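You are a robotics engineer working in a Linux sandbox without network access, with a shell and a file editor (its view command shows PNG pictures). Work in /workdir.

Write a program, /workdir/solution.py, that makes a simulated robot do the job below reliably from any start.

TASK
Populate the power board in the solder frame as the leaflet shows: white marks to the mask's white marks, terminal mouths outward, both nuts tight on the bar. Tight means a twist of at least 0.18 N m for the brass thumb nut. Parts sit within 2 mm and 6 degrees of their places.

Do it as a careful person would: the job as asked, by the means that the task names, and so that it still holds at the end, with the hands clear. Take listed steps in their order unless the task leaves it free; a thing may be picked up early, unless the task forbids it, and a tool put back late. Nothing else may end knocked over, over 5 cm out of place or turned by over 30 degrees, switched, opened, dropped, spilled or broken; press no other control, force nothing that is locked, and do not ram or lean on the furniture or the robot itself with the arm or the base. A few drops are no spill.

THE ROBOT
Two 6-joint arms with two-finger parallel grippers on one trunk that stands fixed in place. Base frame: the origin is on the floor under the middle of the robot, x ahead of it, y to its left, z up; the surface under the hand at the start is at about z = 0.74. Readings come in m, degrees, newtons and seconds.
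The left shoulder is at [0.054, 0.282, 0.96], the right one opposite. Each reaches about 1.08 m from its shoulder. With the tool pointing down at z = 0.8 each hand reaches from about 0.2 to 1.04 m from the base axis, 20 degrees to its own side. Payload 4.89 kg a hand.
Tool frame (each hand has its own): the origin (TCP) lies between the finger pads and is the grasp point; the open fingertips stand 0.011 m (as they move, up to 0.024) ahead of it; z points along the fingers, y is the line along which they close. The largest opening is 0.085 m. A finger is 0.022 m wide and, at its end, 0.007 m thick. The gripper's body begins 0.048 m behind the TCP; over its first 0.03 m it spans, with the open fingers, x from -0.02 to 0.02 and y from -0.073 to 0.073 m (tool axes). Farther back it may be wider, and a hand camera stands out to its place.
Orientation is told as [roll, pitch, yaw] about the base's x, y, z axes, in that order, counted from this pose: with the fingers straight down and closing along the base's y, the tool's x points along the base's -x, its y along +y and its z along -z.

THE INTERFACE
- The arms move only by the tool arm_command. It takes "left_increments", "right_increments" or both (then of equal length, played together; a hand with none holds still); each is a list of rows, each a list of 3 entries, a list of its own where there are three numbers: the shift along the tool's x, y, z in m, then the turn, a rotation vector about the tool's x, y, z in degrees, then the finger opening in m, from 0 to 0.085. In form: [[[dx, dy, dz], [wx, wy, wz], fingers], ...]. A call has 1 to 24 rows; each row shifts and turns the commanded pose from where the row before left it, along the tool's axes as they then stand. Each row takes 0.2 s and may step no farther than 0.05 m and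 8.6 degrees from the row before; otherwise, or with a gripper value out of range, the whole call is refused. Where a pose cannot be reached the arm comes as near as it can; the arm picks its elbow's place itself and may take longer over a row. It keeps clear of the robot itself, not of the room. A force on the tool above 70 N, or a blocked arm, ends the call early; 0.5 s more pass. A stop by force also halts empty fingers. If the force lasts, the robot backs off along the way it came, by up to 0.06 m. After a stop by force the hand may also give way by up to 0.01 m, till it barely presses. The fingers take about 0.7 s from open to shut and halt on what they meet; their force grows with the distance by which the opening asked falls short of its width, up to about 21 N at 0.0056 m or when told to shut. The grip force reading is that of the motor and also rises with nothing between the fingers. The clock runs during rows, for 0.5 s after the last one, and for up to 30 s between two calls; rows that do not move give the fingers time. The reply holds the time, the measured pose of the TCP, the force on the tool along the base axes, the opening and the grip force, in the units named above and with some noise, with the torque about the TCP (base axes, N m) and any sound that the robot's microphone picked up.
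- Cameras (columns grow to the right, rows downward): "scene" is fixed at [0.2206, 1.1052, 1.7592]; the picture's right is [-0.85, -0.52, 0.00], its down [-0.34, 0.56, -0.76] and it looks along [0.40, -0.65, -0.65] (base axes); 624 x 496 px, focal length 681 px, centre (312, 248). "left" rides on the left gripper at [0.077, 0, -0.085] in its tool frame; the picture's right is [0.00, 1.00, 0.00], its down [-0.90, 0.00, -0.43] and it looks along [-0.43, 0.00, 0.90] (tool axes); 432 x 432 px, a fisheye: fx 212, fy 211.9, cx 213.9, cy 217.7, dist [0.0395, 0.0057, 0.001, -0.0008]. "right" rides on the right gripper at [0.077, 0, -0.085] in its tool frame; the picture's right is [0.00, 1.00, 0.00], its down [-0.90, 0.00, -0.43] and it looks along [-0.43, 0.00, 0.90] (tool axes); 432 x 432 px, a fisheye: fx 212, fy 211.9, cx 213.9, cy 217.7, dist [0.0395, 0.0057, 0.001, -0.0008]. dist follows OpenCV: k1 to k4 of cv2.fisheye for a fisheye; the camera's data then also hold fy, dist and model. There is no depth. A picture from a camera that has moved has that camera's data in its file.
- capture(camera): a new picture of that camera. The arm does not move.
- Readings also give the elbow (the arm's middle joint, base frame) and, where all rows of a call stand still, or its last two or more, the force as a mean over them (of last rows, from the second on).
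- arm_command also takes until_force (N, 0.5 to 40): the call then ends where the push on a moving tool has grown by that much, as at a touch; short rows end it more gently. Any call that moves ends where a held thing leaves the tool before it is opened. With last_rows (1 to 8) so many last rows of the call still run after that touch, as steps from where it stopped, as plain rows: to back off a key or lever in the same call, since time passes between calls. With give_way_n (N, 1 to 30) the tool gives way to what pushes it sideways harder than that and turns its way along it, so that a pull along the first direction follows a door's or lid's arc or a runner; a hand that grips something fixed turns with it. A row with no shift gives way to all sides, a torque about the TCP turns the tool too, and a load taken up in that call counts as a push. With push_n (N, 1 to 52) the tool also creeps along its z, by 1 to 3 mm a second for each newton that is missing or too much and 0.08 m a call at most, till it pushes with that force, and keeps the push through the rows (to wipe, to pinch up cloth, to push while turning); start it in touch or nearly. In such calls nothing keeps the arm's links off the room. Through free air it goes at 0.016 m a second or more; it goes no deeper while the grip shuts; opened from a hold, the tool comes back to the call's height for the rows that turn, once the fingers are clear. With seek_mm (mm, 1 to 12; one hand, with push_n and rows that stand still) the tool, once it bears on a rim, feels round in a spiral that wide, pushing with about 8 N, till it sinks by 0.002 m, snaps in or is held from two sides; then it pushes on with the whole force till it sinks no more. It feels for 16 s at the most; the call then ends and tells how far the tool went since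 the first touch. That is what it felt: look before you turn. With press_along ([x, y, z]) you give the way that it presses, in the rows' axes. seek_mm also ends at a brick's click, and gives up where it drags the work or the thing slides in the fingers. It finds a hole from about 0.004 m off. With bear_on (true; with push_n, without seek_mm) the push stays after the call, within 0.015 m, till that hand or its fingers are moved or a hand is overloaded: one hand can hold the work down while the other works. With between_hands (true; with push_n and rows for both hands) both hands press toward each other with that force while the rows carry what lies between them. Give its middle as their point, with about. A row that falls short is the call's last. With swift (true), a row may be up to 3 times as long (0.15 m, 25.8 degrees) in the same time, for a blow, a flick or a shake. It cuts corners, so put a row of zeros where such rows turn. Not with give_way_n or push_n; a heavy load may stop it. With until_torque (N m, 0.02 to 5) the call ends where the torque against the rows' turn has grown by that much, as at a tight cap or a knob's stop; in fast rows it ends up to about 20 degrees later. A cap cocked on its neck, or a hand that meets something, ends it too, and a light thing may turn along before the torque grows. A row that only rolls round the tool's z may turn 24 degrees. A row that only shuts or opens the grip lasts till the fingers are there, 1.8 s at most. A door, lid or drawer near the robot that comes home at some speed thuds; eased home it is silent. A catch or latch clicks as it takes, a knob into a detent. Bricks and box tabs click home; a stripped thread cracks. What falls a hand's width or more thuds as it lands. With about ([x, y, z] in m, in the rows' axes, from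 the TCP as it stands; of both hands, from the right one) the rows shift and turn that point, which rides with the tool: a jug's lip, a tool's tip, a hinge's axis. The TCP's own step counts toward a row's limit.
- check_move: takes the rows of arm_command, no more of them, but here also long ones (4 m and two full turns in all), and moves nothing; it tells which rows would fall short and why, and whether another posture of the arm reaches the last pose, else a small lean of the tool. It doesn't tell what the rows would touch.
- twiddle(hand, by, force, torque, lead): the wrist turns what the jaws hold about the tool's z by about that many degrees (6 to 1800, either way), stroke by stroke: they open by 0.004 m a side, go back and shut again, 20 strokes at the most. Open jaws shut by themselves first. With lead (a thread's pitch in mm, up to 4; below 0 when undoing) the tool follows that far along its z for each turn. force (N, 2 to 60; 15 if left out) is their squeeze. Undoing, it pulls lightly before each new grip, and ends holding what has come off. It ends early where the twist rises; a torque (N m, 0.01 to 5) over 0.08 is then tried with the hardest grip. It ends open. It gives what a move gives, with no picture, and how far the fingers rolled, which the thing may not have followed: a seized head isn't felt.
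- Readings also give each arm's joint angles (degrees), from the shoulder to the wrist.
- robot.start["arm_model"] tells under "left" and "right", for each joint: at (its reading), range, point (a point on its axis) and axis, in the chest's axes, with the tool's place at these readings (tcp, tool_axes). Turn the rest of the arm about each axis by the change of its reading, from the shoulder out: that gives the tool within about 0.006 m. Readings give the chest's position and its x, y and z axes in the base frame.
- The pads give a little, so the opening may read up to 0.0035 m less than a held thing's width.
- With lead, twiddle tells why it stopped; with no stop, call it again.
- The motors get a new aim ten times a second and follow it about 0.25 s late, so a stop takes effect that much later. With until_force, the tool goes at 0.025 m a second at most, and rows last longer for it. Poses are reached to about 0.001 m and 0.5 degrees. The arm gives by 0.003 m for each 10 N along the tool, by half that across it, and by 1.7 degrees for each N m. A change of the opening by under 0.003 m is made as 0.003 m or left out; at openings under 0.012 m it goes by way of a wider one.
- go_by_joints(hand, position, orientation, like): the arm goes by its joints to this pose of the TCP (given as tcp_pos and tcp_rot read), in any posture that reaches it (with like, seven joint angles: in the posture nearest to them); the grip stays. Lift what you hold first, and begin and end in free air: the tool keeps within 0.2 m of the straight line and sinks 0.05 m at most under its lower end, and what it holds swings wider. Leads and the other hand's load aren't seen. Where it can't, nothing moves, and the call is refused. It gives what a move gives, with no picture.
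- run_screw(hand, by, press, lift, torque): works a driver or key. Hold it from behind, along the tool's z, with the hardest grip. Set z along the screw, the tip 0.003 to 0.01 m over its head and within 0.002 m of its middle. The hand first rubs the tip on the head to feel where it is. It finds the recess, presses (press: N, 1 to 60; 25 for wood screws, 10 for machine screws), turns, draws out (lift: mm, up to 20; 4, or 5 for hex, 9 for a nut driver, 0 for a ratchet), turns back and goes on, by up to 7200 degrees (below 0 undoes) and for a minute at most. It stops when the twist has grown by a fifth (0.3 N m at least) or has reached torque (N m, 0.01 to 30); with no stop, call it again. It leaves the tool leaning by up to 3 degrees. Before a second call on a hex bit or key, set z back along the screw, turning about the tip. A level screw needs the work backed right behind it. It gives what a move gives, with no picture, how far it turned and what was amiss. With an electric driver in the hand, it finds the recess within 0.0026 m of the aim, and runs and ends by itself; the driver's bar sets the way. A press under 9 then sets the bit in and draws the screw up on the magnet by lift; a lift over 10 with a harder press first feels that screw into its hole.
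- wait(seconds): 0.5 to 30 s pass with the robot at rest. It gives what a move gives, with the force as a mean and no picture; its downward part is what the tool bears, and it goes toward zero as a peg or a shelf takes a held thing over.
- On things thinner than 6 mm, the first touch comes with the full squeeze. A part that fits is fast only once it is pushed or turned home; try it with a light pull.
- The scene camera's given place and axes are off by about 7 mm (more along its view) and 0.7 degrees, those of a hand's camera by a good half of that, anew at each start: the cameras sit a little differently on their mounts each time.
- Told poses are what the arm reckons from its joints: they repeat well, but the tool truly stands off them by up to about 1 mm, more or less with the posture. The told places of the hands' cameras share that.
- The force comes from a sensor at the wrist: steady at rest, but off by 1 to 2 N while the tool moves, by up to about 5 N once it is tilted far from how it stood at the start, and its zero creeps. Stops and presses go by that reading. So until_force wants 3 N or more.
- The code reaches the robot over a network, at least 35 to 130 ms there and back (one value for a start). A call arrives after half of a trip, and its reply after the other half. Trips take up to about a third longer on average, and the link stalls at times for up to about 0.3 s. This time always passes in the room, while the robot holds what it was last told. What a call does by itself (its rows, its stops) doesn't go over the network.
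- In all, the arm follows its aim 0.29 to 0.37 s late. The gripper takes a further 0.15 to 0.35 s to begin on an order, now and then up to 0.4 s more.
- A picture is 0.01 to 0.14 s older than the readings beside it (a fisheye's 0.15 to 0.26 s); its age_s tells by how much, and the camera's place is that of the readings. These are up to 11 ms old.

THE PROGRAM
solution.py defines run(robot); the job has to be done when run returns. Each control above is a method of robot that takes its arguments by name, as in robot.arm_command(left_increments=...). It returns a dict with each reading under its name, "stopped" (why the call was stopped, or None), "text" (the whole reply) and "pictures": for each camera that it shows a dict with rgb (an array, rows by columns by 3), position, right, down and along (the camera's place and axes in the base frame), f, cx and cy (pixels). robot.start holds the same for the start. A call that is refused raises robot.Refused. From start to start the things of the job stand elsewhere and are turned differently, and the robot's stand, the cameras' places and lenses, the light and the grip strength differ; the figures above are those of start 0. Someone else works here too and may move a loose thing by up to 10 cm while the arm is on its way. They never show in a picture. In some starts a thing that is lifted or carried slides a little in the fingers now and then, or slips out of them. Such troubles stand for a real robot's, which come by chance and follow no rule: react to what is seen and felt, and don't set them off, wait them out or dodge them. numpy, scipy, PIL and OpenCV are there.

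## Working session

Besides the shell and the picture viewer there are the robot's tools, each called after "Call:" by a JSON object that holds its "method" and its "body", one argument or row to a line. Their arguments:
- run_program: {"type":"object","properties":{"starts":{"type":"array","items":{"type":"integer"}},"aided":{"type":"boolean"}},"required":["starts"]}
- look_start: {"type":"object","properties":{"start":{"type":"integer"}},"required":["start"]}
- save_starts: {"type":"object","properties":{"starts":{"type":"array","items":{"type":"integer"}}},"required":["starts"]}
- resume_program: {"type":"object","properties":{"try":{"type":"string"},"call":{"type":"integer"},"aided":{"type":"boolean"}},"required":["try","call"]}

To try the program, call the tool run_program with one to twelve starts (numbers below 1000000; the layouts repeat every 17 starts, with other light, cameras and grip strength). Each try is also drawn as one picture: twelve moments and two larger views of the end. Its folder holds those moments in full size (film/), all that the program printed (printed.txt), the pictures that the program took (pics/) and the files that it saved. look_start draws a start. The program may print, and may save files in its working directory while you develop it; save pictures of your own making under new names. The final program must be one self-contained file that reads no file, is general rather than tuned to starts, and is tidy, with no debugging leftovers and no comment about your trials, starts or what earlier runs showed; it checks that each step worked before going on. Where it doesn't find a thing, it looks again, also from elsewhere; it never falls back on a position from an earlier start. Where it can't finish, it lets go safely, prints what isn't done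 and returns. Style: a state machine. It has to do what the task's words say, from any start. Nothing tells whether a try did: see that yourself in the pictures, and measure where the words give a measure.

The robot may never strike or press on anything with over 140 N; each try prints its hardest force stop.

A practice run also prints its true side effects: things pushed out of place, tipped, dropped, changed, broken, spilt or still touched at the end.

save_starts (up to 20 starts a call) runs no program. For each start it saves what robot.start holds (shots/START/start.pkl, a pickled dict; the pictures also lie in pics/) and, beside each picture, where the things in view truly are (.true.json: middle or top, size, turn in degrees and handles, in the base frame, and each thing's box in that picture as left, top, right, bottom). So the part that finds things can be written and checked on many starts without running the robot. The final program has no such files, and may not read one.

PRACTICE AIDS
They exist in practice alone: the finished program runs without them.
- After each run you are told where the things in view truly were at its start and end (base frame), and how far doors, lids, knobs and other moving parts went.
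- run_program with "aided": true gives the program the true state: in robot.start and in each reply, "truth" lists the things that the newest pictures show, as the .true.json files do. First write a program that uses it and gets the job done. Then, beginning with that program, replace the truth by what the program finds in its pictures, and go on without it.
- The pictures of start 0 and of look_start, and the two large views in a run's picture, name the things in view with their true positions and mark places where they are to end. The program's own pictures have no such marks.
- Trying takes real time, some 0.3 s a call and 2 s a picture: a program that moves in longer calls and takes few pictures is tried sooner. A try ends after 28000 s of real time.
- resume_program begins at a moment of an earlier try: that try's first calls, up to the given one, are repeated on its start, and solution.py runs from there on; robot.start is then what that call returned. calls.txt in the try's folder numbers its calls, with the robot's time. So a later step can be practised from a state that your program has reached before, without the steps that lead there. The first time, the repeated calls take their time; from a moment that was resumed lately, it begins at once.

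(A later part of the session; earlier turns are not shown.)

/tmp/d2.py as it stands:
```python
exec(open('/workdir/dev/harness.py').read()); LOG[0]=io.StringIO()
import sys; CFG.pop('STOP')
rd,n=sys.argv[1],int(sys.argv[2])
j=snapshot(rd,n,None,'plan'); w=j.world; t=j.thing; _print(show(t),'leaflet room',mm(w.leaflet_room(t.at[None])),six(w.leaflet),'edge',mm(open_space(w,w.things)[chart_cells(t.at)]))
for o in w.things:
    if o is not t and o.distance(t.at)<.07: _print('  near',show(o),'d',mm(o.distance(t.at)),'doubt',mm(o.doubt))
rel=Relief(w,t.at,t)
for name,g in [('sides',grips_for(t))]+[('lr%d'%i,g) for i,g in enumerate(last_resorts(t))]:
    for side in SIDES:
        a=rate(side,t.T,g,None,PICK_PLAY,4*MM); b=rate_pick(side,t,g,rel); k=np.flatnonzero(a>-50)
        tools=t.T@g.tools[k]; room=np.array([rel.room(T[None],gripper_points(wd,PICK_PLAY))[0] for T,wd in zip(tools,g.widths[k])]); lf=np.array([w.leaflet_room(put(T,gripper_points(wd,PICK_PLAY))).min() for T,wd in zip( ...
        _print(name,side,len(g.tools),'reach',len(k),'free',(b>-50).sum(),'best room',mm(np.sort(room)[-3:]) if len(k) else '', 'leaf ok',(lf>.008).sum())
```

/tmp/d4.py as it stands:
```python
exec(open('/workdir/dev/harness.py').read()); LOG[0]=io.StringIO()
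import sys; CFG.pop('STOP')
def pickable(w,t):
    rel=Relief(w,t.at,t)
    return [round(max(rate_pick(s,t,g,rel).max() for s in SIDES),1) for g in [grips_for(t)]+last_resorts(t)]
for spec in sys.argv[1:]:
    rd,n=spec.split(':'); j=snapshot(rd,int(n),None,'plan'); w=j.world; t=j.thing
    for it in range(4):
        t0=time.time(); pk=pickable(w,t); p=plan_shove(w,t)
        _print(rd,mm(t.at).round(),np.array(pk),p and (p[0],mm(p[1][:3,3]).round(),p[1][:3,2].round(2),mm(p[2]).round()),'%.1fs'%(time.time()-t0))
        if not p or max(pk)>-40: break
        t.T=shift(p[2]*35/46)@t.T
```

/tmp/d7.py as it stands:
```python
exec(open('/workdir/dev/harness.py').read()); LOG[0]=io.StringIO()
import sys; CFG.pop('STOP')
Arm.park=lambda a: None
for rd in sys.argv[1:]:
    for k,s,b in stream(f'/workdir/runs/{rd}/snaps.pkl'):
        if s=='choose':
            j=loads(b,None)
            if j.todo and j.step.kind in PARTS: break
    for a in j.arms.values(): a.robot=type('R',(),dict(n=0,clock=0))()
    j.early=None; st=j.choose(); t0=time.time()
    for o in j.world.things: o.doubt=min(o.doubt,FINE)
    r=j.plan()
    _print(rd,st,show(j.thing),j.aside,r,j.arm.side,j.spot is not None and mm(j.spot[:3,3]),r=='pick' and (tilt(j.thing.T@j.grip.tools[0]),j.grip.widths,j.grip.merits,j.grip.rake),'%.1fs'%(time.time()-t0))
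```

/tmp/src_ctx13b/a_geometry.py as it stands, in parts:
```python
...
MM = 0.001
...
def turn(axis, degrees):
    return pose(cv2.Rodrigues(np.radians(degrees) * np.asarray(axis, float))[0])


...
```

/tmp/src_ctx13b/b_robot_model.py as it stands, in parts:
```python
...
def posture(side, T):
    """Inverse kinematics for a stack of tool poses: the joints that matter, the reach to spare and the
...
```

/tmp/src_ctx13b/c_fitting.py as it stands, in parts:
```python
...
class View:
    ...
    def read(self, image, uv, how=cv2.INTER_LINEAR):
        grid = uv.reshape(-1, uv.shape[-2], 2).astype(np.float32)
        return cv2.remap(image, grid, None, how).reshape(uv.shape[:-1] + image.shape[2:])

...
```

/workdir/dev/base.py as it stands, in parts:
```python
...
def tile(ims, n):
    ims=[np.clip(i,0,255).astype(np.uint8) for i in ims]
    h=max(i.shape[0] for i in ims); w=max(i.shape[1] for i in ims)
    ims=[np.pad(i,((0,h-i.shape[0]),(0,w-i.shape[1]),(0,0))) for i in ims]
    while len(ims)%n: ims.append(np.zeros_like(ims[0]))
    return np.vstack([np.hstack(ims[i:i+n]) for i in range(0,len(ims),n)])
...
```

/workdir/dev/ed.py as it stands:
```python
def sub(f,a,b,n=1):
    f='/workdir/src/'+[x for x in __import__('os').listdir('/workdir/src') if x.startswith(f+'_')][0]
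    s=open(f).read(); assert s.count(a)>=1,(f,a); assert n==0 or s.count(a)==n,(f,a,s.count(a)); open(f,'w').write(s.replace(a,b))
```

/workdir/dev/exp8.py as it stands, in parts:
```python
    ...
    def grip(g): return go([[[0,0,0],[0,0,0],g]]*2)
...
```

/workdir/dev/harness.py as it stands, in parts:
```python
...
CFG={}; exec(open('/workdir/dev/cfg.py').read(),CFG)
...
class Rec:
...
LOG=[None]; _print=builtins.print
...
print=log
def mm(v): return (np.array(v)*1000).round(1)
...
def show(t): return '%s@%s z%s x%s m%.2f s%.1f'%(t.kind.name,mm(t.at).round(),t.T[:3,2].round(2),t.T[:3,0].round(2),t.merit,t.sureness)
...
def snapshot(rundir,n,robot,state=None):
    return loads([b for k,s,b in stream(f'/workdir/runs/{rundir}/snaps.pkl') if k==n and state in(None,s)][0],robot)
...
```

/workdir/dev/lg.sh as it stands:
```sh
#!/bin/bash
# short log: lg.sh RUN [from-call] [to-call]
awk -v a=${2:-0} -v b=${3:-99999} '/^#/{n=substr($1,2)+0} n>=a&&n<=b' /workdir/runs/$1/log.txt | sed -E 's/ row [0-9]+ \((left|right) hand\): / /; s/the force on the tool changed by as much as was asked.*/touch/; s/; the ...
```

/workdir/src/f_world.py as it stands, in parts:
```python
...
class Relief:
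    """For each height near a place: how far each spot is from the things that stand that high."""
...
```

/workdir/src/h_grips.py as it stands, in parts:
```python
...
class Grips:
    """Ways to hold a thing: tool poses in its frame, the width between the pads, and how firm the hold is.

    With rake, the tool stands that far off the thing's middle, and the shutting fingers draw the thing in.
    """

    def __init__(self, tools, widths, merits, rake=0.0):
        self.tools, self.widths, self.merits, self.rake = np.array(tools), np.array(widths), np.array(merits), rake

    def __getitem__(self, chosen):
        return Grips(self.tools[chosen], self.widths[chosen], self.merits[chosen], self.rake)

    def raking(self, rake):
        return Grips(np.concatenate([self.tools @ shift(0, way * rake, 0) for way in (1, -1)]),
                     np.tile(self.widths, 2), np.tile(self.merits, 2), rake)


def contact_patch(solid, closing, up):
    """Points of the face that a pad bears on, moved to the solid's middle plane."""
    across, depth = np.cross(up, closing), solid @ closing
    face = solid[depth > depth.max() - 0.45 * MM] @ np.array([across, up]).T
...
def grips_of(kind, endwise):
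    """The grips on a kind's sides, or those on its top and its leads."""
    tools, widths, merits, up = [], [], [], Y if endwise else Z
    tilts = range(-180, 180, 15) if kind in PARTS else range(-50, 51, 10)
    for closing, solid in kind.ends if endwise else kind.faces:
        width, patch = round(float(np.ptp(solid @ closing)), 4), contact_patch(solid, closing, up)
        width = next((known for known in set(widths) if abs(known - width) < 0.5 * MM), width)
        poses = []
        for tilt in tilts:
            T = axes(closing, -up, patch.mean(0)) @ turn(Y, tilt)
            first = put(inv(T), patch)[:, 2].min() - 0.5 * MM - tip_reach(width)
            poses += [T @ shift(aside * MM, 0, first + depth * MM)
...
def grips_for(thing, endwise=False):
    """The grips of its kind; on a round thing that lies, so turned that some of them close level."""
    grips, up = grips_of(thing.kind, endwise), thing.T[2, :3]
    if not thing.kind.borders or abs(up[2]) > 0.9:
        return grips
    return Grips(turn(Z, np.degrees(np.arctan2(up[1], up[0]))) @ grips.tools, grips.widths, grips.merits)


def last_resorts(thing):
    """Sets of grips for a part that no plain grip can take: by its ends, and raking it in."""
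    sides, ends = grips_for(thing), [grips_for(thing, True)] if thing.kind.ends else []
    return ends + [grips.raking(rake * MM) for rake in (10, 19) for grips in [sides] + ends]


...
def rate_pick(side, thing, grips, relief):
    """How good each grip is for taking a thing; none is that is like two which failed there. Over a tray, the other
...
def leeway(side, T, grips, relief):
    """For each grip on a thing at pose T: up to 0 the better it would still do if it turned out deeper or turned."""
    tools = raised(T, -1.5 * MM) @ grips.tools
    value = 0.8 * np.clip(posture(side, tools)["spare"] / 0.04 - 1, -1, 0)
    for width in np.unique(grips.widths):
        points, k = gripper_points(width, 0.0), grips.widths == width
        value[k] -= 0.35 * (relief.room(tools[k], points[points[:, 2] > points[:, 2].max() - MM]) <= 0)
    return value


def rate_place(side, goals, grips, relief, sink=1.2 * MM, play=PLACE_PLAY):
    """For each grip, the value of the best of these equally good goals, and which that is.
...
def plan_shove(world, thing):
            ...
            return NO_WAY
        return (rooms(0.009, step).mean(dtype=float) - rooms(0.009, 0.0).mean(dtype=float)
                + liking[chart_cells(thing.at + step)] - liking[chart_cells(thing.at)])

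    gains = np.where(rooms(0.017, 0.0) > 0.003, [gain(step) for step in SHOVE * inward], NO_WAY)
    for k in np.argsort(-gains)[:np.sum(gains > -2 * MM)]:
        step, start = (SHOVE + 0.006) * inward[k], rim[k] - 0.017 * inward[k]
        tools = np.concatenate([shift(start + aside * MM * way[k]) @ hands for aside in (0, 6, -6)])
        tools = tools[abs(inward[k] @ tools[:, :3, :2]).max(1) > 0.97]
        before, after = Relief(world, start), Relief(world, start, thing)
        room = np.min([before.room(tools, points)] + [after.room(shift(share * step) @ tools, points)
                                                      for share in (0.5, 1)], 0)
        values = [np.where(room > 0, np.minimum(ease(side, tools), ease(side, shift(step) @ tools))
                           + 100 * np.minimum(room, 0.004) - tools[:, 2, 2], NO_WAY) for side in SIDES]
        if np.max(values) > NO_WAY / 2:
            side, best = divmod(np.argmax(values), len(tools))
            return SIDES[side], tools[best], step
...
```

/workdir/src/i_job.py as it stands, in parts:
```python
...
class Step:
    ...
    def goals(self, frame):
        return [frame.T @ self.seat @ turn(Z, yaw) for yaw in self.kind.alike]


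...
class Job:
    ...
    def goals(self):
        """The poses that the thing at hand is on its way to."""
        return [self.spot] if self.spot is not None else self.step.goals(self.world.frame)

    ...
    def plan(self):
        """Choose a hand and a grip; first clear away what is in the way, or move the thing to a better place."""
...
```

```bash
cd /workdir; cat > /tmp/e2.py <<'EOF'
exec(open('/workdir/dev/ed.py').read())
sub('h','''                     np.tile(self.widths, 2), np.tile(self.merits, 2), rake)
''','''                     np.tile(self.widths, 2), np.tile(self.merits, 2), rake)

    def askew(self, up, angle):
        return Grips(np.concatenate([turn(up, way * angle) @ self.tools for way in (1, -1)]),
                     np.tile(self.widths, 2), np.tile(self.merits, 2), angle * 0.25 * MM)
''')
sub('h','''    With rake, the tool stands that far off the thing's middle, and the shutting fingers draw the thing in.
''','''    With rake, each finger opens that much farther, since the tool stands off the thing's middle or askew, and the
    shutting fingers draw the thing in or turn it.
''')
sub('h','''    """Sets of grips for a part that no plain grip can take: by its ends, and raking it in."""
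    sides, ends = grips_for(thing), [grips_for(thing, True)] if thing.kind.ends else []
    return ends + [grips.raking(rake * MM) for rake in (10, 19) for grips in [sides] + ends]
''','''    """Sets of grips for a part that no plain grip can take: by its ends, askew, and raking it in."""
    sides, ends = grips_for(thing), [grips_for(thing, True)] if thing.kind.ends else []
    yield from ends
    for angle, rake in ((10, 10 * MM), (20, 19 * MM)):
        yield from (grips.askew(thing.T[2, :3], angle) for grips in [sides] + ends)
        yield from (grips.raking(rake) for grips in [sides] + ends)
''')
sub('h','''.max(1) > 0.97]''','''.max(1) > 0.93]''')
EOF
python3 /tmp/e2.py; grep -n "def turn" -A4 src/a_geometry.py; sed -i 's/+last_resorts(t)\]/+list(last_resorts(t))]/' /tmp/d4.py; python3 /tmp/d2.py 044_start112 422; python3 /tmp/d2.py 043_start106 667;  python3 /tmp/d4.py 044_start112:520;  python3 /tmp/d7.py 043_start106 044_start112 044_start114 035_start27
```

```text
38:def turn(axis, degrees):
39-    return pose(cv2.Rodrigues(np.radians(degrees) * np.asarray(axis, float))[0])
40-
41-
42-def flat(x, y, z, yaw):
purple capacitor@[1017.   14.  749.] z[-0.15 -0.99 -0.01] x[-0.89  0.13  0.45] m1.88 s0.6 leaflet room [63.4] [1073.   37.  740.    0.    0.  -84.] edge 56.0
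  near frame@[894.  90. 741.] z[ 0.   -0.01  1.  ] x[-0.   -1.   -0.01] m1.00 s0.0 d 39.3 doubt 0.8
  near mask@[894.  90. 754.] z[ 0.   -0.01  1.  ] x[-0.   -1.   -0.01] m1.00 s9.0 d 55.4 doubt 0.2
  near board@[894.  90. 749.] z[ 0.   -0.01  1.  ] x[-0.   -1.   -0.01] m1.00 s9.0 d 59.4 doubt 0.2
sides left 25514 reach 440 free 0 best room [-12. -12. -12.] leaf ok 440
sides right 25514 reach 268 free 0 best room [-12. -12. -12.] leaf ok 268
lr0 left 960 reach 21 free 0 best room [-0.2 -0.2 -0.2] leaf ok 21
lr0 right 960 reach 0 free 0 best room  leaf ok 0
lr1 left 51028 reach 926 free 0 best room [-12. -12. -12.] leaf ok 926
lr1 right 51028 reach 508 free 0 best room [-12. -12. -12.] leaf ok 508
lr2 left 1920 reach 64 free 3 best room [12. 12. 12.] leaf ok 64
lr2 right 1920 reach 24 free 2 best room [-0.2 12.  12. ] leaf ok 24
lr3 left 51028 reach 874 free 0 best room [-0.8  7.4  7.4] leaf ok 874
lr3 right 51028 reach 498 free 0 best room [-0.8 -0.8 -0.8] leaf ok 498
lr4 left 1920 reach 42 free 0 best room [-0.2 -0.2 -0.2] leaf ok 42
lr4 right 1920 reach 2 free 0 best room [-12. -12.] leaf ok 2
lr5 left 51028 reach 776 free 0 best room [-12. -12. -12.] leaf ok 776
lr5 right 51028 reach 506 free 0 best room [-12.    1.2   1.2] leaf ok 506
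lr6 left 1920 reach 35 free 0 best room [-0.2 -0.2 -0.2] leaf ok 35
lr6 right 1920 reach 20 free 0 best room [-0.2 -0.2 -0.2] leaf ok 20
lr7 left 51028 reach 956 free 0 best room [-0.2 -0.2 -0.2] leaf ok 956
lr7 right 51028 reach 540 free 0 best room [12. 12. 12.] leaf ok 540
lr8 left 1920 reach 45 free 0 best room [-0.2 -0.2 -0.2] leaf ok 45
lr8 right 1920 reach 12 free 0 best room [-12. -12. -12.] leaf ok 12
purple capacitor@[1030.   -7.  749.] z[-0.13 -0.99 -0.  ] x[ 0.99 -0.13  0.01] m1.63 s0.6 leaflet room [90.8] [1101.  197.  740.    0.    0.  -86.] edge 84.0
  near frame@[895. 149. 741.] z[0.   0.01 1.  ] x[-0.   -1.    0.01] m1.00 s0.0 d 52.9 doubt 0.8
sides left 25514 reach 182 free 0 best room [-12. -12. -12.] leaf ok 182
sides right 25514 reach 236 free 0 best room [-12. -12. -12.] leaf ok 236
lr0 left 960 reach 9 free 0 best room [-12.  -12.   -0.8] leaf ok 9
lr0 right 960 reach 0 free 0 best room  leaf ok 0
lr1 left 51028 reach 338 free 0 best room [-12. -12. -12.] leaf ok 338
lr1 right 51028 reach 404 free 0 best room [-12. -12. -12.] leaf ok 404
lr2 left 1920 reach 18 free 0 best room [-0.8 -0.8 -0.2] leaf ok 18
lr2 right 1920 reach 9 free 1 best room [-12.  -12.    0.2] leaf ok 9
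lr3 left 51028 reach 358 free 0 best room [-0.8 -0.8 -0.8] leaf ok 358
lr3 right 51028 reach 450 free 0 best room [12. 12. 12.] leaf ok 450
lr4 left 1920 reach 21 free 0 best room [-0.8 -0.8 -0.2] leaf ok 21
lr4 right 1920 reach 2 free 0 best room [-12. -12.] leaf ok 2
lr5 left 51028 reach 408 free 0 best room [-12. -12. -12.] leaf ok 408
lr5 right 51028 reach 474 free 0 best room [-12. -12. -12.] leaf ok 474
lr6 left 1920 reach 19 free 0 best room [-0.8 -0.8 -0.2] leaf ok 19
lr6 right 1920 reach 19 free 3 best room [12. 12. 12.] leaf ok 19
lr7 left 51028 reach 332 free 0 best room [5.7 6.7 6.7] leaf ok 332
lr7 right 51028 reach 424 free 0 best room [12. 12. 12.] leaf ok 424
lr8 left 1920 reach 21 free 0 best room [-0.8 -0.8 -0.2] leaf ok 21
lr8 right 1920 reach 12 free 0 best room [-12. -12. -12.] leaf ok 12
044_start112 [1018.   14.  749.] [-97.7 -97.7 -97.7   0.1 -97.7 -97.7 -97.7 -97.7 -97.7 -97.7] None 6.4s
043_start106 look purple capacitor@[1030.   -7.  749.] z[-0.1  -0.99  0.  ] x[ 0.99 -0.1  -0.  ] m1.58 s0.3 True pick left [760.   0. 749.] (45, array([0.032]), array([1.227]), 0.0) 1.4s
044_start112 look purple capacitor@[1018.   13.  749.] z[-0.16 -0.99 -0.  ] x[-0.87  0.14  0.47] m1.76 s0.6 True pick left [690. 130. 749.] (45, array([0.032]), array([1.227]), 0.0025) 1.5s
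044_start114 look film capacitor@[958. 111. 745.] z[-0.26 -0.97  0.  ] x[ 0.97 -0.26 -0.  ] m1.88 s1.7 True pick right [670.  80. 746.] (45, array([0.027]), array([0.319]), 0.0025) 1.6s
035_start27 look purple capacitor@[1017.   14.  749.] z[-0.16 -0.99  0.  ] x[-0.89  0.14  0.42] m1.69 s0.3 True pick left [690. 130. 749.] (45, array([0.032]), array([1.227]), 0.0025) 1.4s
```

```bash
cd /workdir; cat > /tmp/e3.py <<'EOF'
exec(open('/workdir/dev/ed.py').read())
sub('h','''    tilts = range(-180, 180, 15) if kind in PARTS''','''    tilts = range(-180, 180, 5 if endwise else 15) if kind in PARTS''')
EOF
python3 /tmp/e3.py; python3 /tmp/d2.py 034_start12 231 | head -12; python3 /tmp/d7.py 043_start106 044_start112 044_start114 035_start27; sed -n 205,232p runs/034_start12/log.txt | cut -c1-180; cat /tmp/a5.py
```

```text
film capacitor@[957. 110. 746.] z[-0.25 -0.97  0.  ] x[ 0.97 -0.25 -0.02] m1.70 s2.2 leaflet room [55.8] [1009.  101.  740.    0.    0.  -90.] edge 52.0
  near frame@[837.  62. 740.] z[ 0. -0.  1.] x[ 0.01 -1.   -0.  ] m1.00 s0.0 d 36.1 doubt 0.8
  near board@[837.  62. 749.] z[ 0. -0.  1.] x[ 0.01 -1.   -0.  ] m1.00 s9.0 d 56.1 doubt 0.2
  near mask@[837.  62. 753.] z[ 0. -0.  1.] x[ 0.01 -1.   -0.  ] m1.00 s9.0 d 52.1 doubt 0.2
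  near large capacitor@[880. 105. 768.] z[ 0. -0.  1.] x[ 1.    0.01 -0.  ] m1.63 s0.4 d 64.7 doubt 0.2
sides left 5072 reach 0 free 0 best room  leaf ok 0
sides right 5072 reach 0 free 0 best room  leaf ok 0
lr0 left 3984 reach 242 free 7 best room [11.7 12.  12. ] leaf ok 242
lr0 right 3984 reach 0 free 0 best room  leaf ok 0
lr1 left 10144 reach 0 free 0 best room  leaf ok 0
lr1 right 10144 reach 66 free 0 best room [-0.8  1.2  1.7] leaf ok 66
lr2 left 7968 reach 626 free 17 best room [12. 12. 12.] leaf ok 626
043_start106 look purple capacitor@[1030.   -7.  749.] z[-0.1  -0.99  0.  ] x[ 0.99 -0.1  -0.  ] m1.58 s0.3 True pick left [760.   0. 749.] (45, array([0.032]), array([1.227]), 0.0) 2.2s
044_start112 look purple capacitor@[1018.   13.  749.] z[-0.16 -0.99 -0.  ] x[-0.87  0.14  0.47] m1.76 s0.6 True pick left [700. 130. 749.] (35, array([0.032]), array([1.224]), 0.0) 1.1s
044_start114 look film capacitor@[958. 111. 745.] z[-0.26 -0.97  0.  ] x[ 0.97 -0.26 -0.  ] m1.88 s1.7 True pick left [670.  80. 746.] (10, array([0.026]), array([1.202]), 0.0) 1.8s
035_start27 look purple capacitor@[1017.   14.  749.] z[-0.16 -0.99  0.  ] x[-0.89  0.14  0.42] m1.69 s0.3 True pick left [710. 140. 749.] (35, array([0.032]), array([1.224]), 0.0) 1.1s
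    fit_large mask 3 0.72 [-0.1 -0.   0.4] yaw 0.04
    sits 3 0.2mm 2.5deg [-0.4 -0.3  2.4] [-0.1 -0.2  0.5] s0.39
    TRUE large black capacitor [-0.4 -0.2 -2. ] yaw-goal 2.5 tilt 0
#223 t546 CHOOSE film capacitor
#223 t546 LOOK film capacitor
    identify red [958. 110.] film capacitor@[957. 110. 746.] z[-0.25 -0.97  0.  ] x[ 0.97 -0.25 -0.  ] m1.70 s2.2
    identify brass [894.  34.] None
    identify brass [894. 120.] None
    identify black [840. 136.] None
    identify black [852.  72.] None
    identify black [842.  96.] None
#231 t562 PLAN film capacitor
    plan left tilt 14 w [26.5] merit [1.27] spot [660.   80.  746.3]
#231 t562 PICK film capacitor
    confirm True [-0.3  0.1  0.2]
    feel short 0.0
    shut True gap 26.4 width 26.5 F [0.1 0.1 1.1]
    fit_grip left 1 share 0.90 move [-0.6  0.1 -0.1] [-0.1  0.9 -0.4] off [0. 0. 0.] gap 26.4
#238 t599 CARRY film capacitor
#238 t599 PUT_ASIDE film capacitor
    fit_grip left 1 share 0.93 move [0. 0. 0.] [-0.  0.  0.] off [0. 0. 0.] gap 26.4
    #242 left {'until_force': 3.0} F[0.3, 0.0, 1.4] row 19 (left hand): the force on the tool changed by as much as was asked; the commanded pose now lies on the row's line, as far
    feel short 2.3 3.0
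#244 t611 LOOK_AGAIN film capacitor
#244 t611 LOOK film capacitor
    identify red [660.  80.] film capacitor@[660.  79. 746.] z[ 0.26 -0.96  0.  ] x[ 0.96  0.26 -0.  ] m1.76 s1.4
    identify black [784.  88.] None
#252 t628 PLAN film capacitor
exec(open('/workdir/dev/harness.py').read()); LOG[0]=io.StringIO()
import sys,collections; CFG.pop('STOP'); CFG.pop('SKIP')
def depth(kind,g,w):
    y=g[:3,1]; closing,solid=max(kind.faces+kind.ends,key=lambda f:abs(f[0]@y))
    p=put(inv(g),contact_patch(solid,closing,Y if closing[2] else Z))
    return float((tip_reach(w)-p[:,2])[abs(p[:,0])<.011].max())*1000
for rd in sys.argv[1:]:
    S=list(stream(f'/workdir/runs/{rd}/snaps.pkl'))
    for i,(k,s,b) in enumerate(S[:-1]):
        if s=='plan' and S[i+1][1]=='pick':
            j=loads(b,Rec(None,k,{0:(0,0,{})})); o=loads(S[i+1][2],None)
            for t in j.world.things: t.tray=None
            j.use=lambda arm,j=j: setattr(j,'arm',arm)
            t0=time.time(); r=j.plan()
            _print(rd,k,j.thing.kind.name[:8],r,'old %s %.1f tilt %d spot %d'%(o.arm.side,depth(o.thing.kind,o.grip.tools[0],o.grip.widths[0]),tilt(o.thing.T@o.grip.tools[0]),o.spot is not None),
              r=='pick' and 'new %s %.1f tilt %d spot %d'%(j.arm.side,depth(j.thing.kind,j.grip.tools[0],j.grip.widths[0]),tilt(j.thing.T@j.grip.tools[0]),j.spot is not None),'%.1fs'%(time.time()-t0))
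```

```bash
cd /workdir; (python3 /tmp/a5.py 044_start109 044_start116 > /tmp/o1.txt 2>&1 &  python3 /tmp/a5.py 043_start102 043_start107 > /tmp/o2.txt 2>&1; wait); cat /tmp/o1.txt /tmp/o2.txt
```

```text
044_start109 57 board pick old left 24.5 tilt 10 spot 0 new left 24.5 tilt 10 spot 0 1.7s
044_start109 78 mask pick old right 15.5 tilt 10 spot 0 new right 19.5 tilt 20 spot 0 3.4s
044_start109 100 choke pick old right 15.5 tilt 7 spot 0 new right 15.5 tilt 7 spot 0 1.3s
044_start109 135 choke pick old left 15.5 tilt 15 spot 0 new left 12.5 tilt 30 spot 0 1.1s
044_start109 156 choke pick old left 15.5 tilt 15 spot 0 new left 12.5 tilt 30 spot 0 1.0s
044_start109 178 choke pick old left 15.5 tilt 14 spot 0 new left 12.5 tilt 31 spot 0 0.9s
044_start109 199 choke pick old left 15.5 tilt 14 spot 0 new left 12.5 tilt 29 spot 0 0.9s
044_start109 220 choke pick old left 15.5 tilt 16 spot 0 new left 12.5 tilt 31 spot 0 1.0s
044_start109 241 choke pick old left 15.5 tilt 14 spot 0 new left 12.5 tilt 31 spot 0 0.9s
044_start109 270 large ca pick old right 9.5 tilt 2 spot 0 new right 12.5 tilt 2 spot 0 3.4s
044_start109 323 large ca pick old right 12.5 tilt 1 spot 0 new right 12.5 tilt 16 spot 0 2.0s
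044_start109 386 large ca pick old right 12.5 tilt 0 spot 0 new right 14.8 tilt 15 spot 0 1.5s
044_start109 436 film cap pick old right 9.5 tilt 1 spot 0 new right 9.5 tilt 1 spot 0 1.0s
044_start109 480 film cap pick old right 9.5 tilt 2 spot 0 new right 9.5 tilt 2 spot 0 0.8s
044_start109 518 transfor pick old left 15.5 tilt 1 spot 0 new left 12.5 tilt 1 spot 0 1.9s
044_start109 553 purple c pick old right 12.5 tilt 15 spot 0 new right 12.5 tilt 15 spot 0 4.0s
044_start109 614 purple c pick old left 9.5 tilt 2 spot 0 new left 9.5 tilt 2 spot 0 1.2s
044_start109 677 terminal pick old left 12.9 tilt 16 spot 0 new left 12.5 tilt 1 spot 0 1.5s
044_start109 721 terminal pick old right 12.5 tilt 0 spot 0 new right 12.5 tilt 0 spot 0 0.6s
044_start109 763 relay pick old left 9.5 tilt 1 spot 0 new left 7.0 tilt 1 spot 0 2.2s
044_start109 787 relay pick old left 9.5 tilt 1 spot 0 new left 7.0 tilt 1 spot 0 1.2s
044_start109 817 bar pick old left 12.5 tilt 0 spot 0 new left 12.5 tilt 0 spot 0 2.0s
044_start109 840 nut pick old left 12.5 tilt 6 spot 0 new left 12.5 tilt 6 spot 0 7.6s
044_start109 922 nut pick old right 12.5 tilt 5 spot 0 new right 12.5 tilt 5 spot 0 6.7s
044_start116 57 board pick old left 24.5 tilt 10 spot 0 new left 24.5 tilt 10 spot 0 1.2s
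044_start116 79 mask pick old right 15.5 tilt 10 spot 0 new right 19.5 tilt 20 spot 0 2.5s
044_start116 102 choke pick old left 12.5 tilt 13 spot 0 new left 12.5 tilt 13 spot 0 1.0s
044_start116 124 choke pick old left 12.5 tilt 13 spot 0 new left 12.5 tilt 13 spot 0 0.9s
044_start116 145 choke pick old left 12.5 tilt 14 spot 0 new left 12.5 tilt 14 spot 0 1.4s
043_start102 57 board pick old left 24.5 tilt 10 spot 0 new left 19.5 tilt 20 spot 0 1.3s
043_start102 87 large ca pick old right 17.9 tilt 6 spot 1 new right 17.9 tilt 6 spot 1 3.9s
043_start102 106 mask pick old right 15.5 tilt 20 spot 0 new right 15.5 tilt 20 spot 0 2.5s
043_start102 130 choke pick old left 15.5 tilt 30 spot 0 new left 12.5 tilt 30 spot 0 1.9s
043_start102 157 large ca pick old right 12.5 tilt 16 spot 0 new right 12.5 tilt 16 spot 0 1.4s
043_start102 179 large ca pick old right 12.5 tilt 1 spot 0 new right 12.5 tilt 16 spot 0 1.5s
043_start102 230 large ca pick old left 9.0 tilt 21 spot 1 new left 9.0 tilt 21 spot 1 4.7s
043_start102 251 large ca pick old right 9.5 tilt 2 spot 0 new right 12.5 tilt 2 spot 0 1.3s
043_start102 310 film cap pick old right 9.5 tilt 2 spot 0 new right 9.5 tilt 2 spot 0 10.4s
043_start102 355 film cap pick old left 9.5 tilt 4 spot 1 new left 9.5 tilt 4 spot 1 2.6s
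043_start102 377 film cap pick old right 9.5 tilt 4 spot 0 new right 9.5 tilt 4 spot 0 0.8s
043_start102 416 transfor pick old left 15.5 tilt 1 spot 0 new left 12.5 tilt 1 spot 0 2.5s
043_start102 447 purple c pick old left 11.0 tilt 29 spot 1 new left 11.0 tilt 29 spot 1 5.1s
043_start102 468 purple c pick old right 9.5 tilt 0 spot 0 new right 9.5 tilt 0 spot 0 1.4s
043_start102 524 purple c pick old left 12.5 tilt 9 spot 0 new left 12.5 tilt 9 spot 0 1.6s
043_start102 569 purple c pick old right 9.5 tilt 1 spot 0 new right 9.5 tilt 1 spot 0 1.3s
043_start102 611 terminal pick old right 12.5 tilt 1 spot 0 new right 12.5 tilt 1 spot 0 1.1s
043_start102 653 terminal pick old right 12.5 tilt 1 spot 0 new right 12.5 tilt 1 spot 0 0.9s
043_start102 696 relay pick old left 9.5 tilt 1 spot 0 new left 7.0 tilt 1 spot 0 1.5s
043_start102 726 relay pick old left 9.5 tilt 1 spot 0 new left 7.0 tilt 1 spot 0 0.7s
043_start102 772 bar pick old left 9.5 tilt 1 spot 0 new left 9.5 tilt 1 spot 0 1.5s
043_start102 797 nut pick old left 12.5 tilt 4 spot 0 new left 12.5 tilt 4 spot 0 7.1s
043_start102 881 nut pick old right 12.5 tilt 3 spot 0 new right 12.5 tilt 3 spot 0 6.5s
043_start107 57 board pick old left 24.5 tilt 10 spot 0 new left 19.5 tilt 20 spot 0 0.5s
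043_start107 78 mask pick old right 19.5 tilt 20 spot 0 new right 19.5 tilt 20 spot 0 2.2s
043_start107 101 choke pick old left 15.5 tilt 45 spot 1 new left 15.5 tilt 45 spot 1 3.4s
043_start107 123 choke pick old right 15.5 tilt 30 spot 0 new right 12.5 tilt 30 spot 0 1.3s
043_start107 154 large ca pick old left 9.5 tilt 45 spot 0 new left 9.5 tilt 45 spot 0 1.3s
043_start107 176 large ca pick old right 12.5 tilt 2 spot 1 new right 12.5 tilt 2 spot 1 5.2s
043_start107 198 large ca pick old right 12.5 tilt 16 spot 0 new right 9.5 tilt 16 spot 0 1.4s
043_start107 247 large ca pick old right 9.5 tilt 2 spot 0 new right 12.5 tilt 2 spot 0 1.5s
043_start107 290 film cap pick old right 9.5 tilt 1 spot 1 new right 9.5 tilt 1 spot 1 2.0s
043_start107 311 film cap pick old left 9.5 tilt 1 spot 0 new left 9.5 tilt 1 spot 0 0.9s
043_start107 357 film cap pick old right 9.5 tilt 1 spot 0 new right 9.5 tilt 1 spot 0 0.8s
043_start107 401 transfor pick old left 15.5 tilt 1 spot 0 new left 14.5 tilt 15 spot 0 0.7s
043_start107 429 purple c pick old left 9.5 tilt 0 spot 0 new left 9.5 tilt 0 spot 0 1.4s
043_start107 471 purple c pick old left 9.5 tilt 0 spot 0 new left 9.5 tilt 0 spot 0 1.5s
043_start107 526 terminal pick old left 22.2 tilt 15 spot 0 new left 22.2 tilt 15 spot 0 0.6s
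043_start107 571 terminal pick old right 12.5 tilt 1 spot 0 new right 12.5 tilt 1 spot 0 0.6s
043_start107 614 relay pick old left 9.5 tilt 1 spot 0 new left 7.0 tilt 1 spot 0 0.8s
043_start107 645 relay pick old right 9.5 tilt 1 spot 0 new right 8.5 tilt 16 spot 0 0.9s
043_start107 674 bar pick old left 9.5 tilt 0 spot 0 new left 9.5 tilt 0 spot 0 1.4s
043_start107 696 nut pick old left 12.5 tilt 3 spot 0 new left 12.5 tilt 3 spot 0 6.2s
043_start107 782 nut pick old right 12.5 tilt 2 spot 0 new right 12.5 tilt 2 spot 0 6.9s
```

```bash
cd /workdir; cat > /tmp/e4.py <<'EOF'
exec(open('/workdir/dev/ed.py').read())
sub('h','''value[k] -= 0.35 * (relief''','''value[k] -= 0.18 * (relief''')
EOF
python3 /tmp/e4.py; (python3 /tmp/a5.py 044_start109 044_start116 > /tmp/o1.txt 2>&1 &  python3 /tmp/a5.py 043_start102 043_start107 > /tmp/o2.txt 2>&1; wait); cat /tmp/o1.txt /tmp/o2.txt | grep -E "choke|relay|transfor"; cat dev/rep.py; grep -n "LOOK " runs/044_start113/log.txt | tail -16 | head -5
```

```text
044_start109 100 choke pick old right 15.5 tilt 7 spot 0 new right 15.5 tilt 7 spot 0 1.8s
044_start109 135 choke pick old left 15.5 tilt 15 spot 0 new left 12.5 tilt 30 spot 0 1.2s
044_start109 156 choke pick old left 15.5 tilt 15 spot 0 new left 12.5 tilt 30 spot 0 1.2s
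044_start109 178 choke pick old left 15.5 tilt 14 spot 0 new left 12.5 tilt 31 spot 0 0.9s
044_start109 199 choke pick old left 15.5 tilt 14 spot 0 new left 12.5 tilt 29 spot 0 1.2s
044_start109 220 choke pick old left 15.5 tilt 16 spot 0 new left 12.5 tilt 31 spot 0 0.9s
044_start109 241 choke pick old left 15.5 tilt 14 spot 0 new left 12.5 tilt 31 spot 0 1.1s
044_start109 518 transfor pick old left 15.5 tilt 1 spot 0 new left 12.5 tilt 1 spot 0 1.8s
044_start109 763 relay pick old left 9.5 tilt 1 spot 0 new left 9.5 tilt 1 spot 0 2.0s
044_start109 787 relay pick old left 9.5 tilt 1 spot 0 new left 9.5 tilt 1 spot 0 1.2s
044_start116 102 choke pick old left 12.5 tilt 13 spot 0 new left 12.5 tilt 13 spot 0 0.9s
044_start116 124 choke pick old left 12.5 tilt 13 spot 0 new left 12.5 tilt 13 spot 0 1.0s
044_start116 145 choke pick old left 12.5 tilt 14 spot 0 new left 12.5 tilt 14 spot 0 1.2s
043_start102 130 choke pick old left 15.5 tilt 30 spot 0 new left 12.5 tilt 30 spot 0 2.1s
043_start102 416 transfor pick old left 15.5 tilt 1 spot 0 new left 12.5 tilt 1 spot 0 2.1s
043_start102 696 relay pick old left 9.5 tilt 1 spot 0 new left 9.5 tilt 1 spot 0 1.5s
043_start102 726 relay pick old left 9.5 tilt 1 spot 0 new left 9.5 tilt 1 spot 0 0.7s
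043_start107 101 choke pick old left 15.5 tilt 45 spot 1 new left 15.5 tilt 45 spot 1 2.9s
043_start107 123 choke pick old right 15.5 tilt 30 spot 0 new right 12.5 tilt 30 spot 0 0.9s
043_start107 401 transfor pick old left 15.5 tilt 1 spot 0 new left 14.5 tilt 15 spot 0 1.1s
043_start107 614 relay pick old left 9.5 tilt 1 spot 0 new left 9.5 tilt 1 spot 0 0.7s
043_start107 645 relay pick old right 9.5 tilt 1 spot 0 new right 8.5 tilt 16 spot 0 0.8s
# replay a run offline (robot replies as recorded) and show the log: rep.py RUN FROMCALL [TOCALL] [grep]
import sys,re
exec(open('/workdir/dev/harness.py').read()); LOG[0]=io.StringIO(); CFG['CROPS']=True
to=int(sys.argv[3]) if len(sys.argv)>3 else 1e9
rd=sys.argv[1]; n0=int(sys.argv[2])
CFG.pop('STOP',0)
snaps=[(k,s) for k,s,b in stream(f'/workdir/runs/{rd}/snaps.pkl') if n0<=k<to]
calls={k:(name,kw,r) for k,name,kw,r in stream(f'/workdir/runs/{rd}/calls.pkl')}; calls[0]=calls[min(calls)]
want=sys.argv[5].split(',') if len(sys.argv)>5 else None
for k,s,b in stream(f'/workdir/runs/{rd}/snaps.pkl'):
    if n0<=k<to and (s in want if want else s not in('choose','plan','carry','look_again')):
        j=loads(b,Rec(None,k,calls))
        try: log('   ->',getattr(j,s)())
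        except (Stop,Setback) as e: log('STOP',e)
for l in LOG[0].getvalue().split('\n'):
    if re.search(sys.argv[4] if len(sys.argv)>4 else '.',l): _print(l[:170])
if CROPS: save('/workdir/v/a.png',tile(CROPS[:48],8))
417:#573 t1365 LOOK purple capacitor
461:#631 t1484 LOOK terminal
487:#680 t1578 LOOK terminal
514:#733 t1700 LOOK terminal
524:#753 t1740 LOOK terminal
```

```bash
cd /workdir; cat /tmp/d1.py; python3 /tmp/d1.py 044_start116 044_start109; sh dev/lg.sh 044_start116 100 126 | cut -c1-170; python3 dev/rep.py 044_start113 733 753 '.' look | head -30
```

```text
exec(open('/workdir/dev/harness.py').read()); LOG[0]=io.StringIO()
import sys; CFG.pop('STOP')
for rd in sys.argv[1:]:
    S=list(stream(f'/workdir/runs/{rd}/snaps.pkl'))
    for i,(k,s,b) in enumerate(S[:-1]):
        if s=='carry' and S[i+1][1]=='set_down':
            j=loads(b,None); arm=j.arm; goals=j.goals(); rel=Relief(j.world,goals[0][:3,3],j.thing); out=[]
            for g in goals:
                tool=raised(g,0.3*MM)@inv(arm.grip); q=posture(arm.side,tool); q2=posture(arm.side,raised(tool,.03)); pts=gripper_points(arm.width,0.)
                out.append('tilt %.0f spare %.0f/%.0f roll %.0f swing %.0f nod %.0f reach %d%d room %.1f tipz %.1f'%(np.degrees(np.arccos(-tool[2,2])),q['spare']*1000,q2['spare']*1000,q['roll'],q['swing'],q['nod'],reaches(arm.side,tool),reaches(arm.side,raised(tool,.03)),rel.room(tool[None],pts)[0]*1000,(put(tool,pts)[:,2].min()-TABLE)*1000))
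            _print(rd[4:],k,j.thing.kind.name[:6],arm.side,'passes',j.passes,*out,sep=' | ')
start116 | 110 | choke | left | passes | 0 | tilt 6 spare -29/-32 roll 120 swing 5 nod -3 reach 00 room 11.2 tipz 26.7 | tilt 6 spare -1/-4 roll -63 swing -5 nod 2 reach 00 room 12.0 tipz 26.7
start116 | 131 | choke | left | passes | 0 | tilt 6 spare 2/-1 roll -63 swing -6 nod 3 reach 00 room 12.0 tipz 27.3 | tilt 7 spare -32/-35 roll 120 swing 6 nod -3 reach 00 room 11.7 tipz 27.3
start116 | 153 | choke | left | passes | 0 | tilt 7 spare -32/-35 roll 120 swing 6 nod -3 reach 00 room 11.7 tipz 27.6 | tilt 7 spare 1/-2 roll -63 swing -6 nod 3 reach 00 room 12.0 tipz 27.6
start109 | 121 | choke | left | passes | 1 | tilt 14 spare 8/5 roll -73 swing -13 nod 4 reach 10 room 9.8 tipz 23.0 | tilt 14 spare -58/-61 roll 115 swing 12 nod -6 reach 00 room 12.0 tipz 22.9
start109 | 142 | choke | left | passes | 0 | tilt 12 spare -54/-57 roll 114 swing 11 nod -5 reach 00 room 12.0 tipz 23.1 | tilt 12 spare 4/1 roll -72 swing -12 nod 4 reach 00 room 10.3 tipz 23.1
start109 | 164 | choke | left | passes | 0 | tilt 11 spare -51/-55 roll 114 swing 10 nod -5 reach 00 room 12.0 tipz 25.7 | tilt 11 spare 2/-1 roll -72 swing -11 nod 3 reach 00 room 10.8 tipz 25.7
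start109 | 185 | choke | left | passes | 0 | tilt 15 spare -59/-62 roll -65 swing 13 nod -6 reach 00 room 12.0 tipz 22.9 | tilt 15 spare 8/6 roll 107 swing -14 nod 4 reach 10 room 10.3 tipz 22.9
start109 | 206 | choke | left | passes | 0 | tilt 14 spare 8/5 roll -73 swing -13 nod 4 reach 10 room 9.8 tipz 22.8 | tilt 14 spare -58/-61 roll 115 swing 12 nod -6 reach 00 room 12.0 tipz 22.7
start109 | 227 | choke | left | passes | 0 | tilt 12 spare -52/-55 roll 114 swing 11 nod -5 reach 00 room 12.0 tipz 23.1 | tilt 12 spare 3/-0 roll -72 swing -12 nod 3 reach 00 room 11.3 tipz 23.1
start109 | 372 | large  | left | passes | 1 | tilt 3 spare 26/22 roll 45 swing -2 nod -2 reach 11 room -0.2 tipz 29.8
 plan left tilt 13 w [10.] merit [1.48] spot None
#103 t264 PICK choke
 confirm True [-1.4 0.9 -0.]
 feel short -0.8
 shut True gap 9.6 width 10.0 F [-0.6 -0.7 0.5]
 fit_grip left 1 share 0.79 move [-1. 0.1 0.4] [-0.1 -9.3 -0.] gap 9.6
#110 t276 SET_DOWN choke
#110 t276 PUT_ASIDE choke
 fit_grip left 1 share 0.75 move [0. 0. 0.] [-0. -0. 0.] gap 9.6
 feel short 3.0 3.0
#116 t291 LOOK choke
 identify black [760. -28.] choke@[758. -28. 760.] z[-0. -0.01 1.] x[0.49 -0.87 -0.] m1.34 s9.0
 plan left tilt 13 w [10.] merit [1.48] spot None
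#124 t308 PICK choke
 confirm True [-0.1 0.7 -0.1]
 feel short 0.1
 shut True gap 9.6 width 10.0 F [-0.7 -0.1 0.5]
 fit_grip left 1 share 0.64 move [-1.5 0.1 0.2] [-0.1 -8.3 0.] gap 9.6
#733 t0 LOOK terminal
    fit_large foam 4 0.04 [0. 0. 0.] yaw 0.00
    fit_large foam 4 0.84 [ 2.  -0.4  1. ] yaw -3.30
    identify grey [608. 348.] terminal@[606. 347. 747.] z[-0.19 -0.98 -0.  ] x[ 0.98 -0.19  0.  ] m1.60 s0.1
   -> plan
```

```bash
cd /workdir; cat > /tmp/d10.py <<'EOF'
exec(open('/workdir/dev/harness.py').read()); LOG[0]=io.StringIO()
import sys; CFG.pop('STOP')
for spec in sys.argv[1:]:
    rd,n=spec.split(':'); j=snapshot(rd,int(n),Rec(None,int(n),{0:(0,0,{})}),'plan'); j.use=lambda arm,j=j: setattr(j,'arm',arm)
    w,t=j.world,j.thing; goals=j.goals(); _print(show(t),'goal',mm(goals[0][:3,3]))
    r=j.plan(); _print(r,j.arm.side,j.spot)
    for g in goals:
        tool=g@j.grip.tools[0]; q=posture(j.arm.side,tool); _print('  tool z',tool[:3,2].round(2),{k:round(float(q[k])*(1000 if k=='spare' else 1)) for k in('spare','roll','swing','nod')})
    G=grips_for(t); here,there=Relief(w,t.at,t),Relief(w,goals[0][:3,3],t)
    for side in SIDES:
        a=rate_pick(side,t,G,here); b=rate_place(side,goals,G,there)[0]; tl=np.degrees(np.arccos(np.clip(-G.tools[:,2,2],-1,1))).round()
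        for x in np.unique(tl[(a>-40)|(b>-40)]):
            k=tl==x; _print('  ',side,'tilt',x,'pick %.2f place %.2f both %.2f'%(a[k].max(),b[k].max(),(a+b)[k].max()))
EOF
python3 /tmp/d10.py 044_start116:102 044_start109:135; grep -n "^CHOKE" -A8 src/d_kinds.py
```

```text
choke@[638. 138. 760.] z[-0.02 -0.03  1.  ] x[0.12 0.99 0.04] m1.53 s9.0 goal [917.3  40.7 765.1]
pick left None
  tool z [-0.06  0.25 -0.97] {'spare': -57, 'roll': 123, 'swing': 13, 'nod': -8}
  tool z [ 0.06 -0.25 -0.97] {'spare': 24, 'roll': -64, 'swing': -14, 'nod': 6}
   left tilt 0.0 pick 1.49 place -98.30 both -96.81
   left tilt 15.0 pick 1.40 place 1.02 both 2.40
   left tilt 30.0 pick 1.16 place 1.08 both 2.19
   left tilt 45.0 pick 0.71 place 0.65 both 1.34
   right tilt 0.0 pick 1.50 place -98.30 both -96.80
   right tilt 15.0 pick 1.41 place -98.26 both -97.00
   right tilt 30.0 pick 1.08 place -98.03 both -97.05
   right tilt 45.0 pick 0.58 place -98.48 both -98.13
choke@[739. -91. 760.] z[0.   0.03 1.  ] x[-1.    0.01  0.  ] m1.57 s9.0 goal [740.  -90.  759.8]
pick left None
  tool z [-0.5   0.   -0.87] {'spare': -46, 'roll': -159, 'swing': -12, 'nod': -28}
   left tilt 0.0 pick 1.50 place 1.50 both 2.86
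   left tilt 15.0 pick 1.39 place 1.39 both 2.54
   left tilt 30.0 pick 1.14 place 1.14 both -96.73
   left tilt 45.0 pick 0.68 place 0.68 both -97.63
   right tilt 0.0 pick 1.50 place 1.50 both 2.85
   right tilt 15.0 pick 1.39 place 1.39 both 2.60
   right tilt 30.0 pick 1.14 place 1.14 both 2.08
   right tilt 45.0 pick 0.69 place 0.69 both 0.61
196:CHOKE, TERMINAL, NUT = choke_part(), terminal_part(), nut_part()
197-RELAY = box_part("relay", "black", (29, 14, 22), block((-10.6, 4, 10.5), (-3.8, 3.8), [0])[:, :2],
198-                 [band_cue(29, 14, 11)], pale="white")
199-TRANSFORMER = box_part("transformer", "blue", (33, 28, 27), [(-10, -10), (-10, 10), (7, -10), (7, 10)],
200-                       [band_cue(33, 28, 13.5)], [turn(X, a) @ T for a in (0, 90) for T in HALF_TURNS], pale="white")
201-FILM = box_part("film capacitor", "red", (27, 12, 22), [(-11, 0), (11, 0)],
202-                [Cue(block(range(-8, 9, 2), [6 * s], (1.5, 2.8)), block(range(-8, 9, 2), [6 * s], (-1.5, -2.8)),
203-                     s * Y, 35.0) for s in (1, -1)], pale="pink white", alike=(0, 180))
204-PARTS = {CHOKE: 1, BIG: 2, FILM: 2, TRANSFORMER: 1, PURPLE: 2, TERMINAL: 2, RELAY: 2, NUT: 2}
```

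```bash
cd /workdir; cat > /tmp/e5.py <<'EOF'
exec(open('/workdir/dev/ed.py').read())
sub('h','''value = 0.8 * np.clip(posture(side, tools)["spare"] / 0.04 - 1, -1, 0)''','''value = 1.6 * np.clip(posture(side, tools)["spare"] / 0.04 - 1, -1, 0)''')
EOF
python3 /tmp/e5.py; (python3 /tmp/a5.py 044_start116 043_start100 043_start101 043_start106 > /tmp/o1.txt 2>&1 &  python3 /tmp/a5.py 043_start102 043_start108 044_start111 044_start113 > /tmp/o2.txt 2>&1; wait); cat /tmp/o1.txt /tmp/o2.txt | python3 -c "
import sys,re
for l in sys.stdin:
    m=re.search(r'old (\w+) ([\d.]+) tilt (\d+) spot (\d) new (\w+) ([\d.]+) tilt (\d+) spot (\d) ([\d.]+)s',l)
    if not m or m[1]!=m[5] or abs(float(m[2])-float(m[6]))>1 or abs(int(m[3])-int(m[7]))>5 or m[4]!=m[8] or float(m[9])>12: print(l,end='')
"
```

```text
044_start116 79 mask pick old right 15.5 tilt 10 spot 0 new right 19.5 tilt 20 spot 0 3.6s
044_start116 102 choke pick old left 12.5 tilt 13 spot 0 new left 12.5 tilt 28 spot 0 1.6s
044_start116 124 choke pick old left 12.5 tilt 13 spot 0 new left 12.5 tilt 28 spot 0 0.8s
044_start116 145 choke pick old left 12.5 tilt 14 spot 0 new left 12.5 tilt 29 spot 0 1.0s
043_start100 57 board pick old left 24.5 tilt 10 spot 0 new left 19.5 tilt 20 spot 0 0.9s
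043_start100 116 mask pick old right 15.5 tilt 10 spot 0 new right 19.5 tilt 20 spot 0 1.9s
043_start100 162 choke pick old left 15.5 tilt 29 spot 0 new left 12.5 tilt 29 spot 0 0.9s
043_start100 693 relay pick old right 9.5 tilt 1 spot 0 new left 9.5 tilt 1 spot 0 1.3s
043_start101 58 board pick old left 18.1 tilt 20 spot 0 new left 17.0 tilt 30 spot 0 0.6s
043_start101 125 choke pick old left 15.5 tilt 30 spot 0 new left 12.5 tilt 30 spot 0 1.6s
043_start101 223 large ca pick old left 12.5 tilt 13 spot 0 new left 12.5 tilt 2 spot 0 1.3s
043_start101 264 film cap pick old right 9.5 tilt 1 spot 0 new right 9.5 tilt 1 spot 1 3.8s
043_start106 84 mask pick old right 19.5 tilt 30 spot 0 new right 15.5 tilt 30 spot 0 1.9s
043_start106 107 choke pick old left 15.5 tilt 30 spot 0 new left 12.5 tilt 30 spot 0 0.6s
043_start106 218 large ca pick old right 9.5 tilt 0 spot 0 new right 12.5 tilt 0 spot 0 1.3s
043_start106 296 large ca pick old right 7.0 tilt 15 spot 0 new right 7.0 tilt 22 spot 0 1.3s
043_start106 359 film cap pick old right 7.0 tilt 2 spot 0 new right 9.5 tilt 2 spot 1 2.5s
043_start106 507 transfor pick old left 15.5 tilt 1 spot 0 new left 12.5 tilt 1 spot 0 1.0s
043_start106 578 purple c pick old right 7.0 tilt 1 spot 0 new right 7.0 tilt 16 spot 0 1.5s
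043_start106 762 terminal pick old left 15.5 tilt 32 spot 0 new left 12.5 tilt 2 spot 1 2.6s
043_start102 57 board pick old left 24.5 tilt 10 spot 0 new left 19.5 tilt 20 spot 0 1.5s
043_start102 106 mask pick old right 15.5 tilt 20 spot 0 new right 19.5 tilt 29 spot 0 2.4s
043_start102 130 choke pick old left 15.5 tilt 30 spot 0 new left 12.5 tilt 30 spot 0 2.0s
043_start102 179 large ca pick old right 12.5 tilt 1 spot 0 new right 12.5 tilt 16 spot 0 1.6s
043_start102 251 large ca pick old right 9.5 tilt 2 spot 0 new right 12.5 tilt 2 spot 0 1.6s
043_start102 416 transfor pick old left 15.5 tilt 1 spot 0 new left 12.5 tilt 1 spot 0 1.9s
043_start108 79 mask pick old right 15.5 tilt 10 spot 1 new right 15.5 tilt 10 spot 1 13.6s
043_start108 99 mask pick old right 15.5 tilt 20 spot 0 new right 19.5 tilt 30 spot 0 2.5s
043_start108 474 purple c pick old left 7.0 tilt 0 spot 0 new left 9.5 tilt 15 spot 0 1.3s
043_start108 522 terminal pick old right 4.5 tilt 0 spot 0 new right 12.5 tilt 0 spot 1 1.9s
044_start111 57 board pick old left 24.5 tilt 0 spot 0 new left 23.8 tilt 10 spot 0 0.7s
044_start111 80 mask pick old right 15.5 tilt 20 spot 0 new right 19.5 tilt 20 spot 0 2.2s
044_start111 368 film cap pick old left 9.5 tilt 2 spot 0 new left 9.5 tilt 2 spot 1 2.3s
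044_start111 616 terminal pick old right 4.5 tilt 2 spot 0 new right 6.5 tilt 13 spot 0 1.0s
044_start111 726 relay pick old right 9.5 tilt 1 spot 0 new right 9.5 tilt 14 spot 0 0.9s
044_start111 879 nut pick old right 12.5 tilt 3 spot 0 new left 12.5 tilt 12 spot 0 6.1s
044_start113 78 mask pick old right 24.5 tilt 0 spot 1 new right 24.5 tilt 0 spot 1 13.3s
044_start113 97 mask pick old right 19.5 tilt 30 spot 0 new right 15.5 tilt 40 spot 0 2.6s
044_start113 451 transfor pick old left 15.5 tilt 0 spot 0 new left 12.5 tilt 0 spot 0 1.3s
044_start113 502 purple c pick old right 9.5 tilt 0 spot 0 new right 9.5 tilt 15 spot 0 1.1s
```

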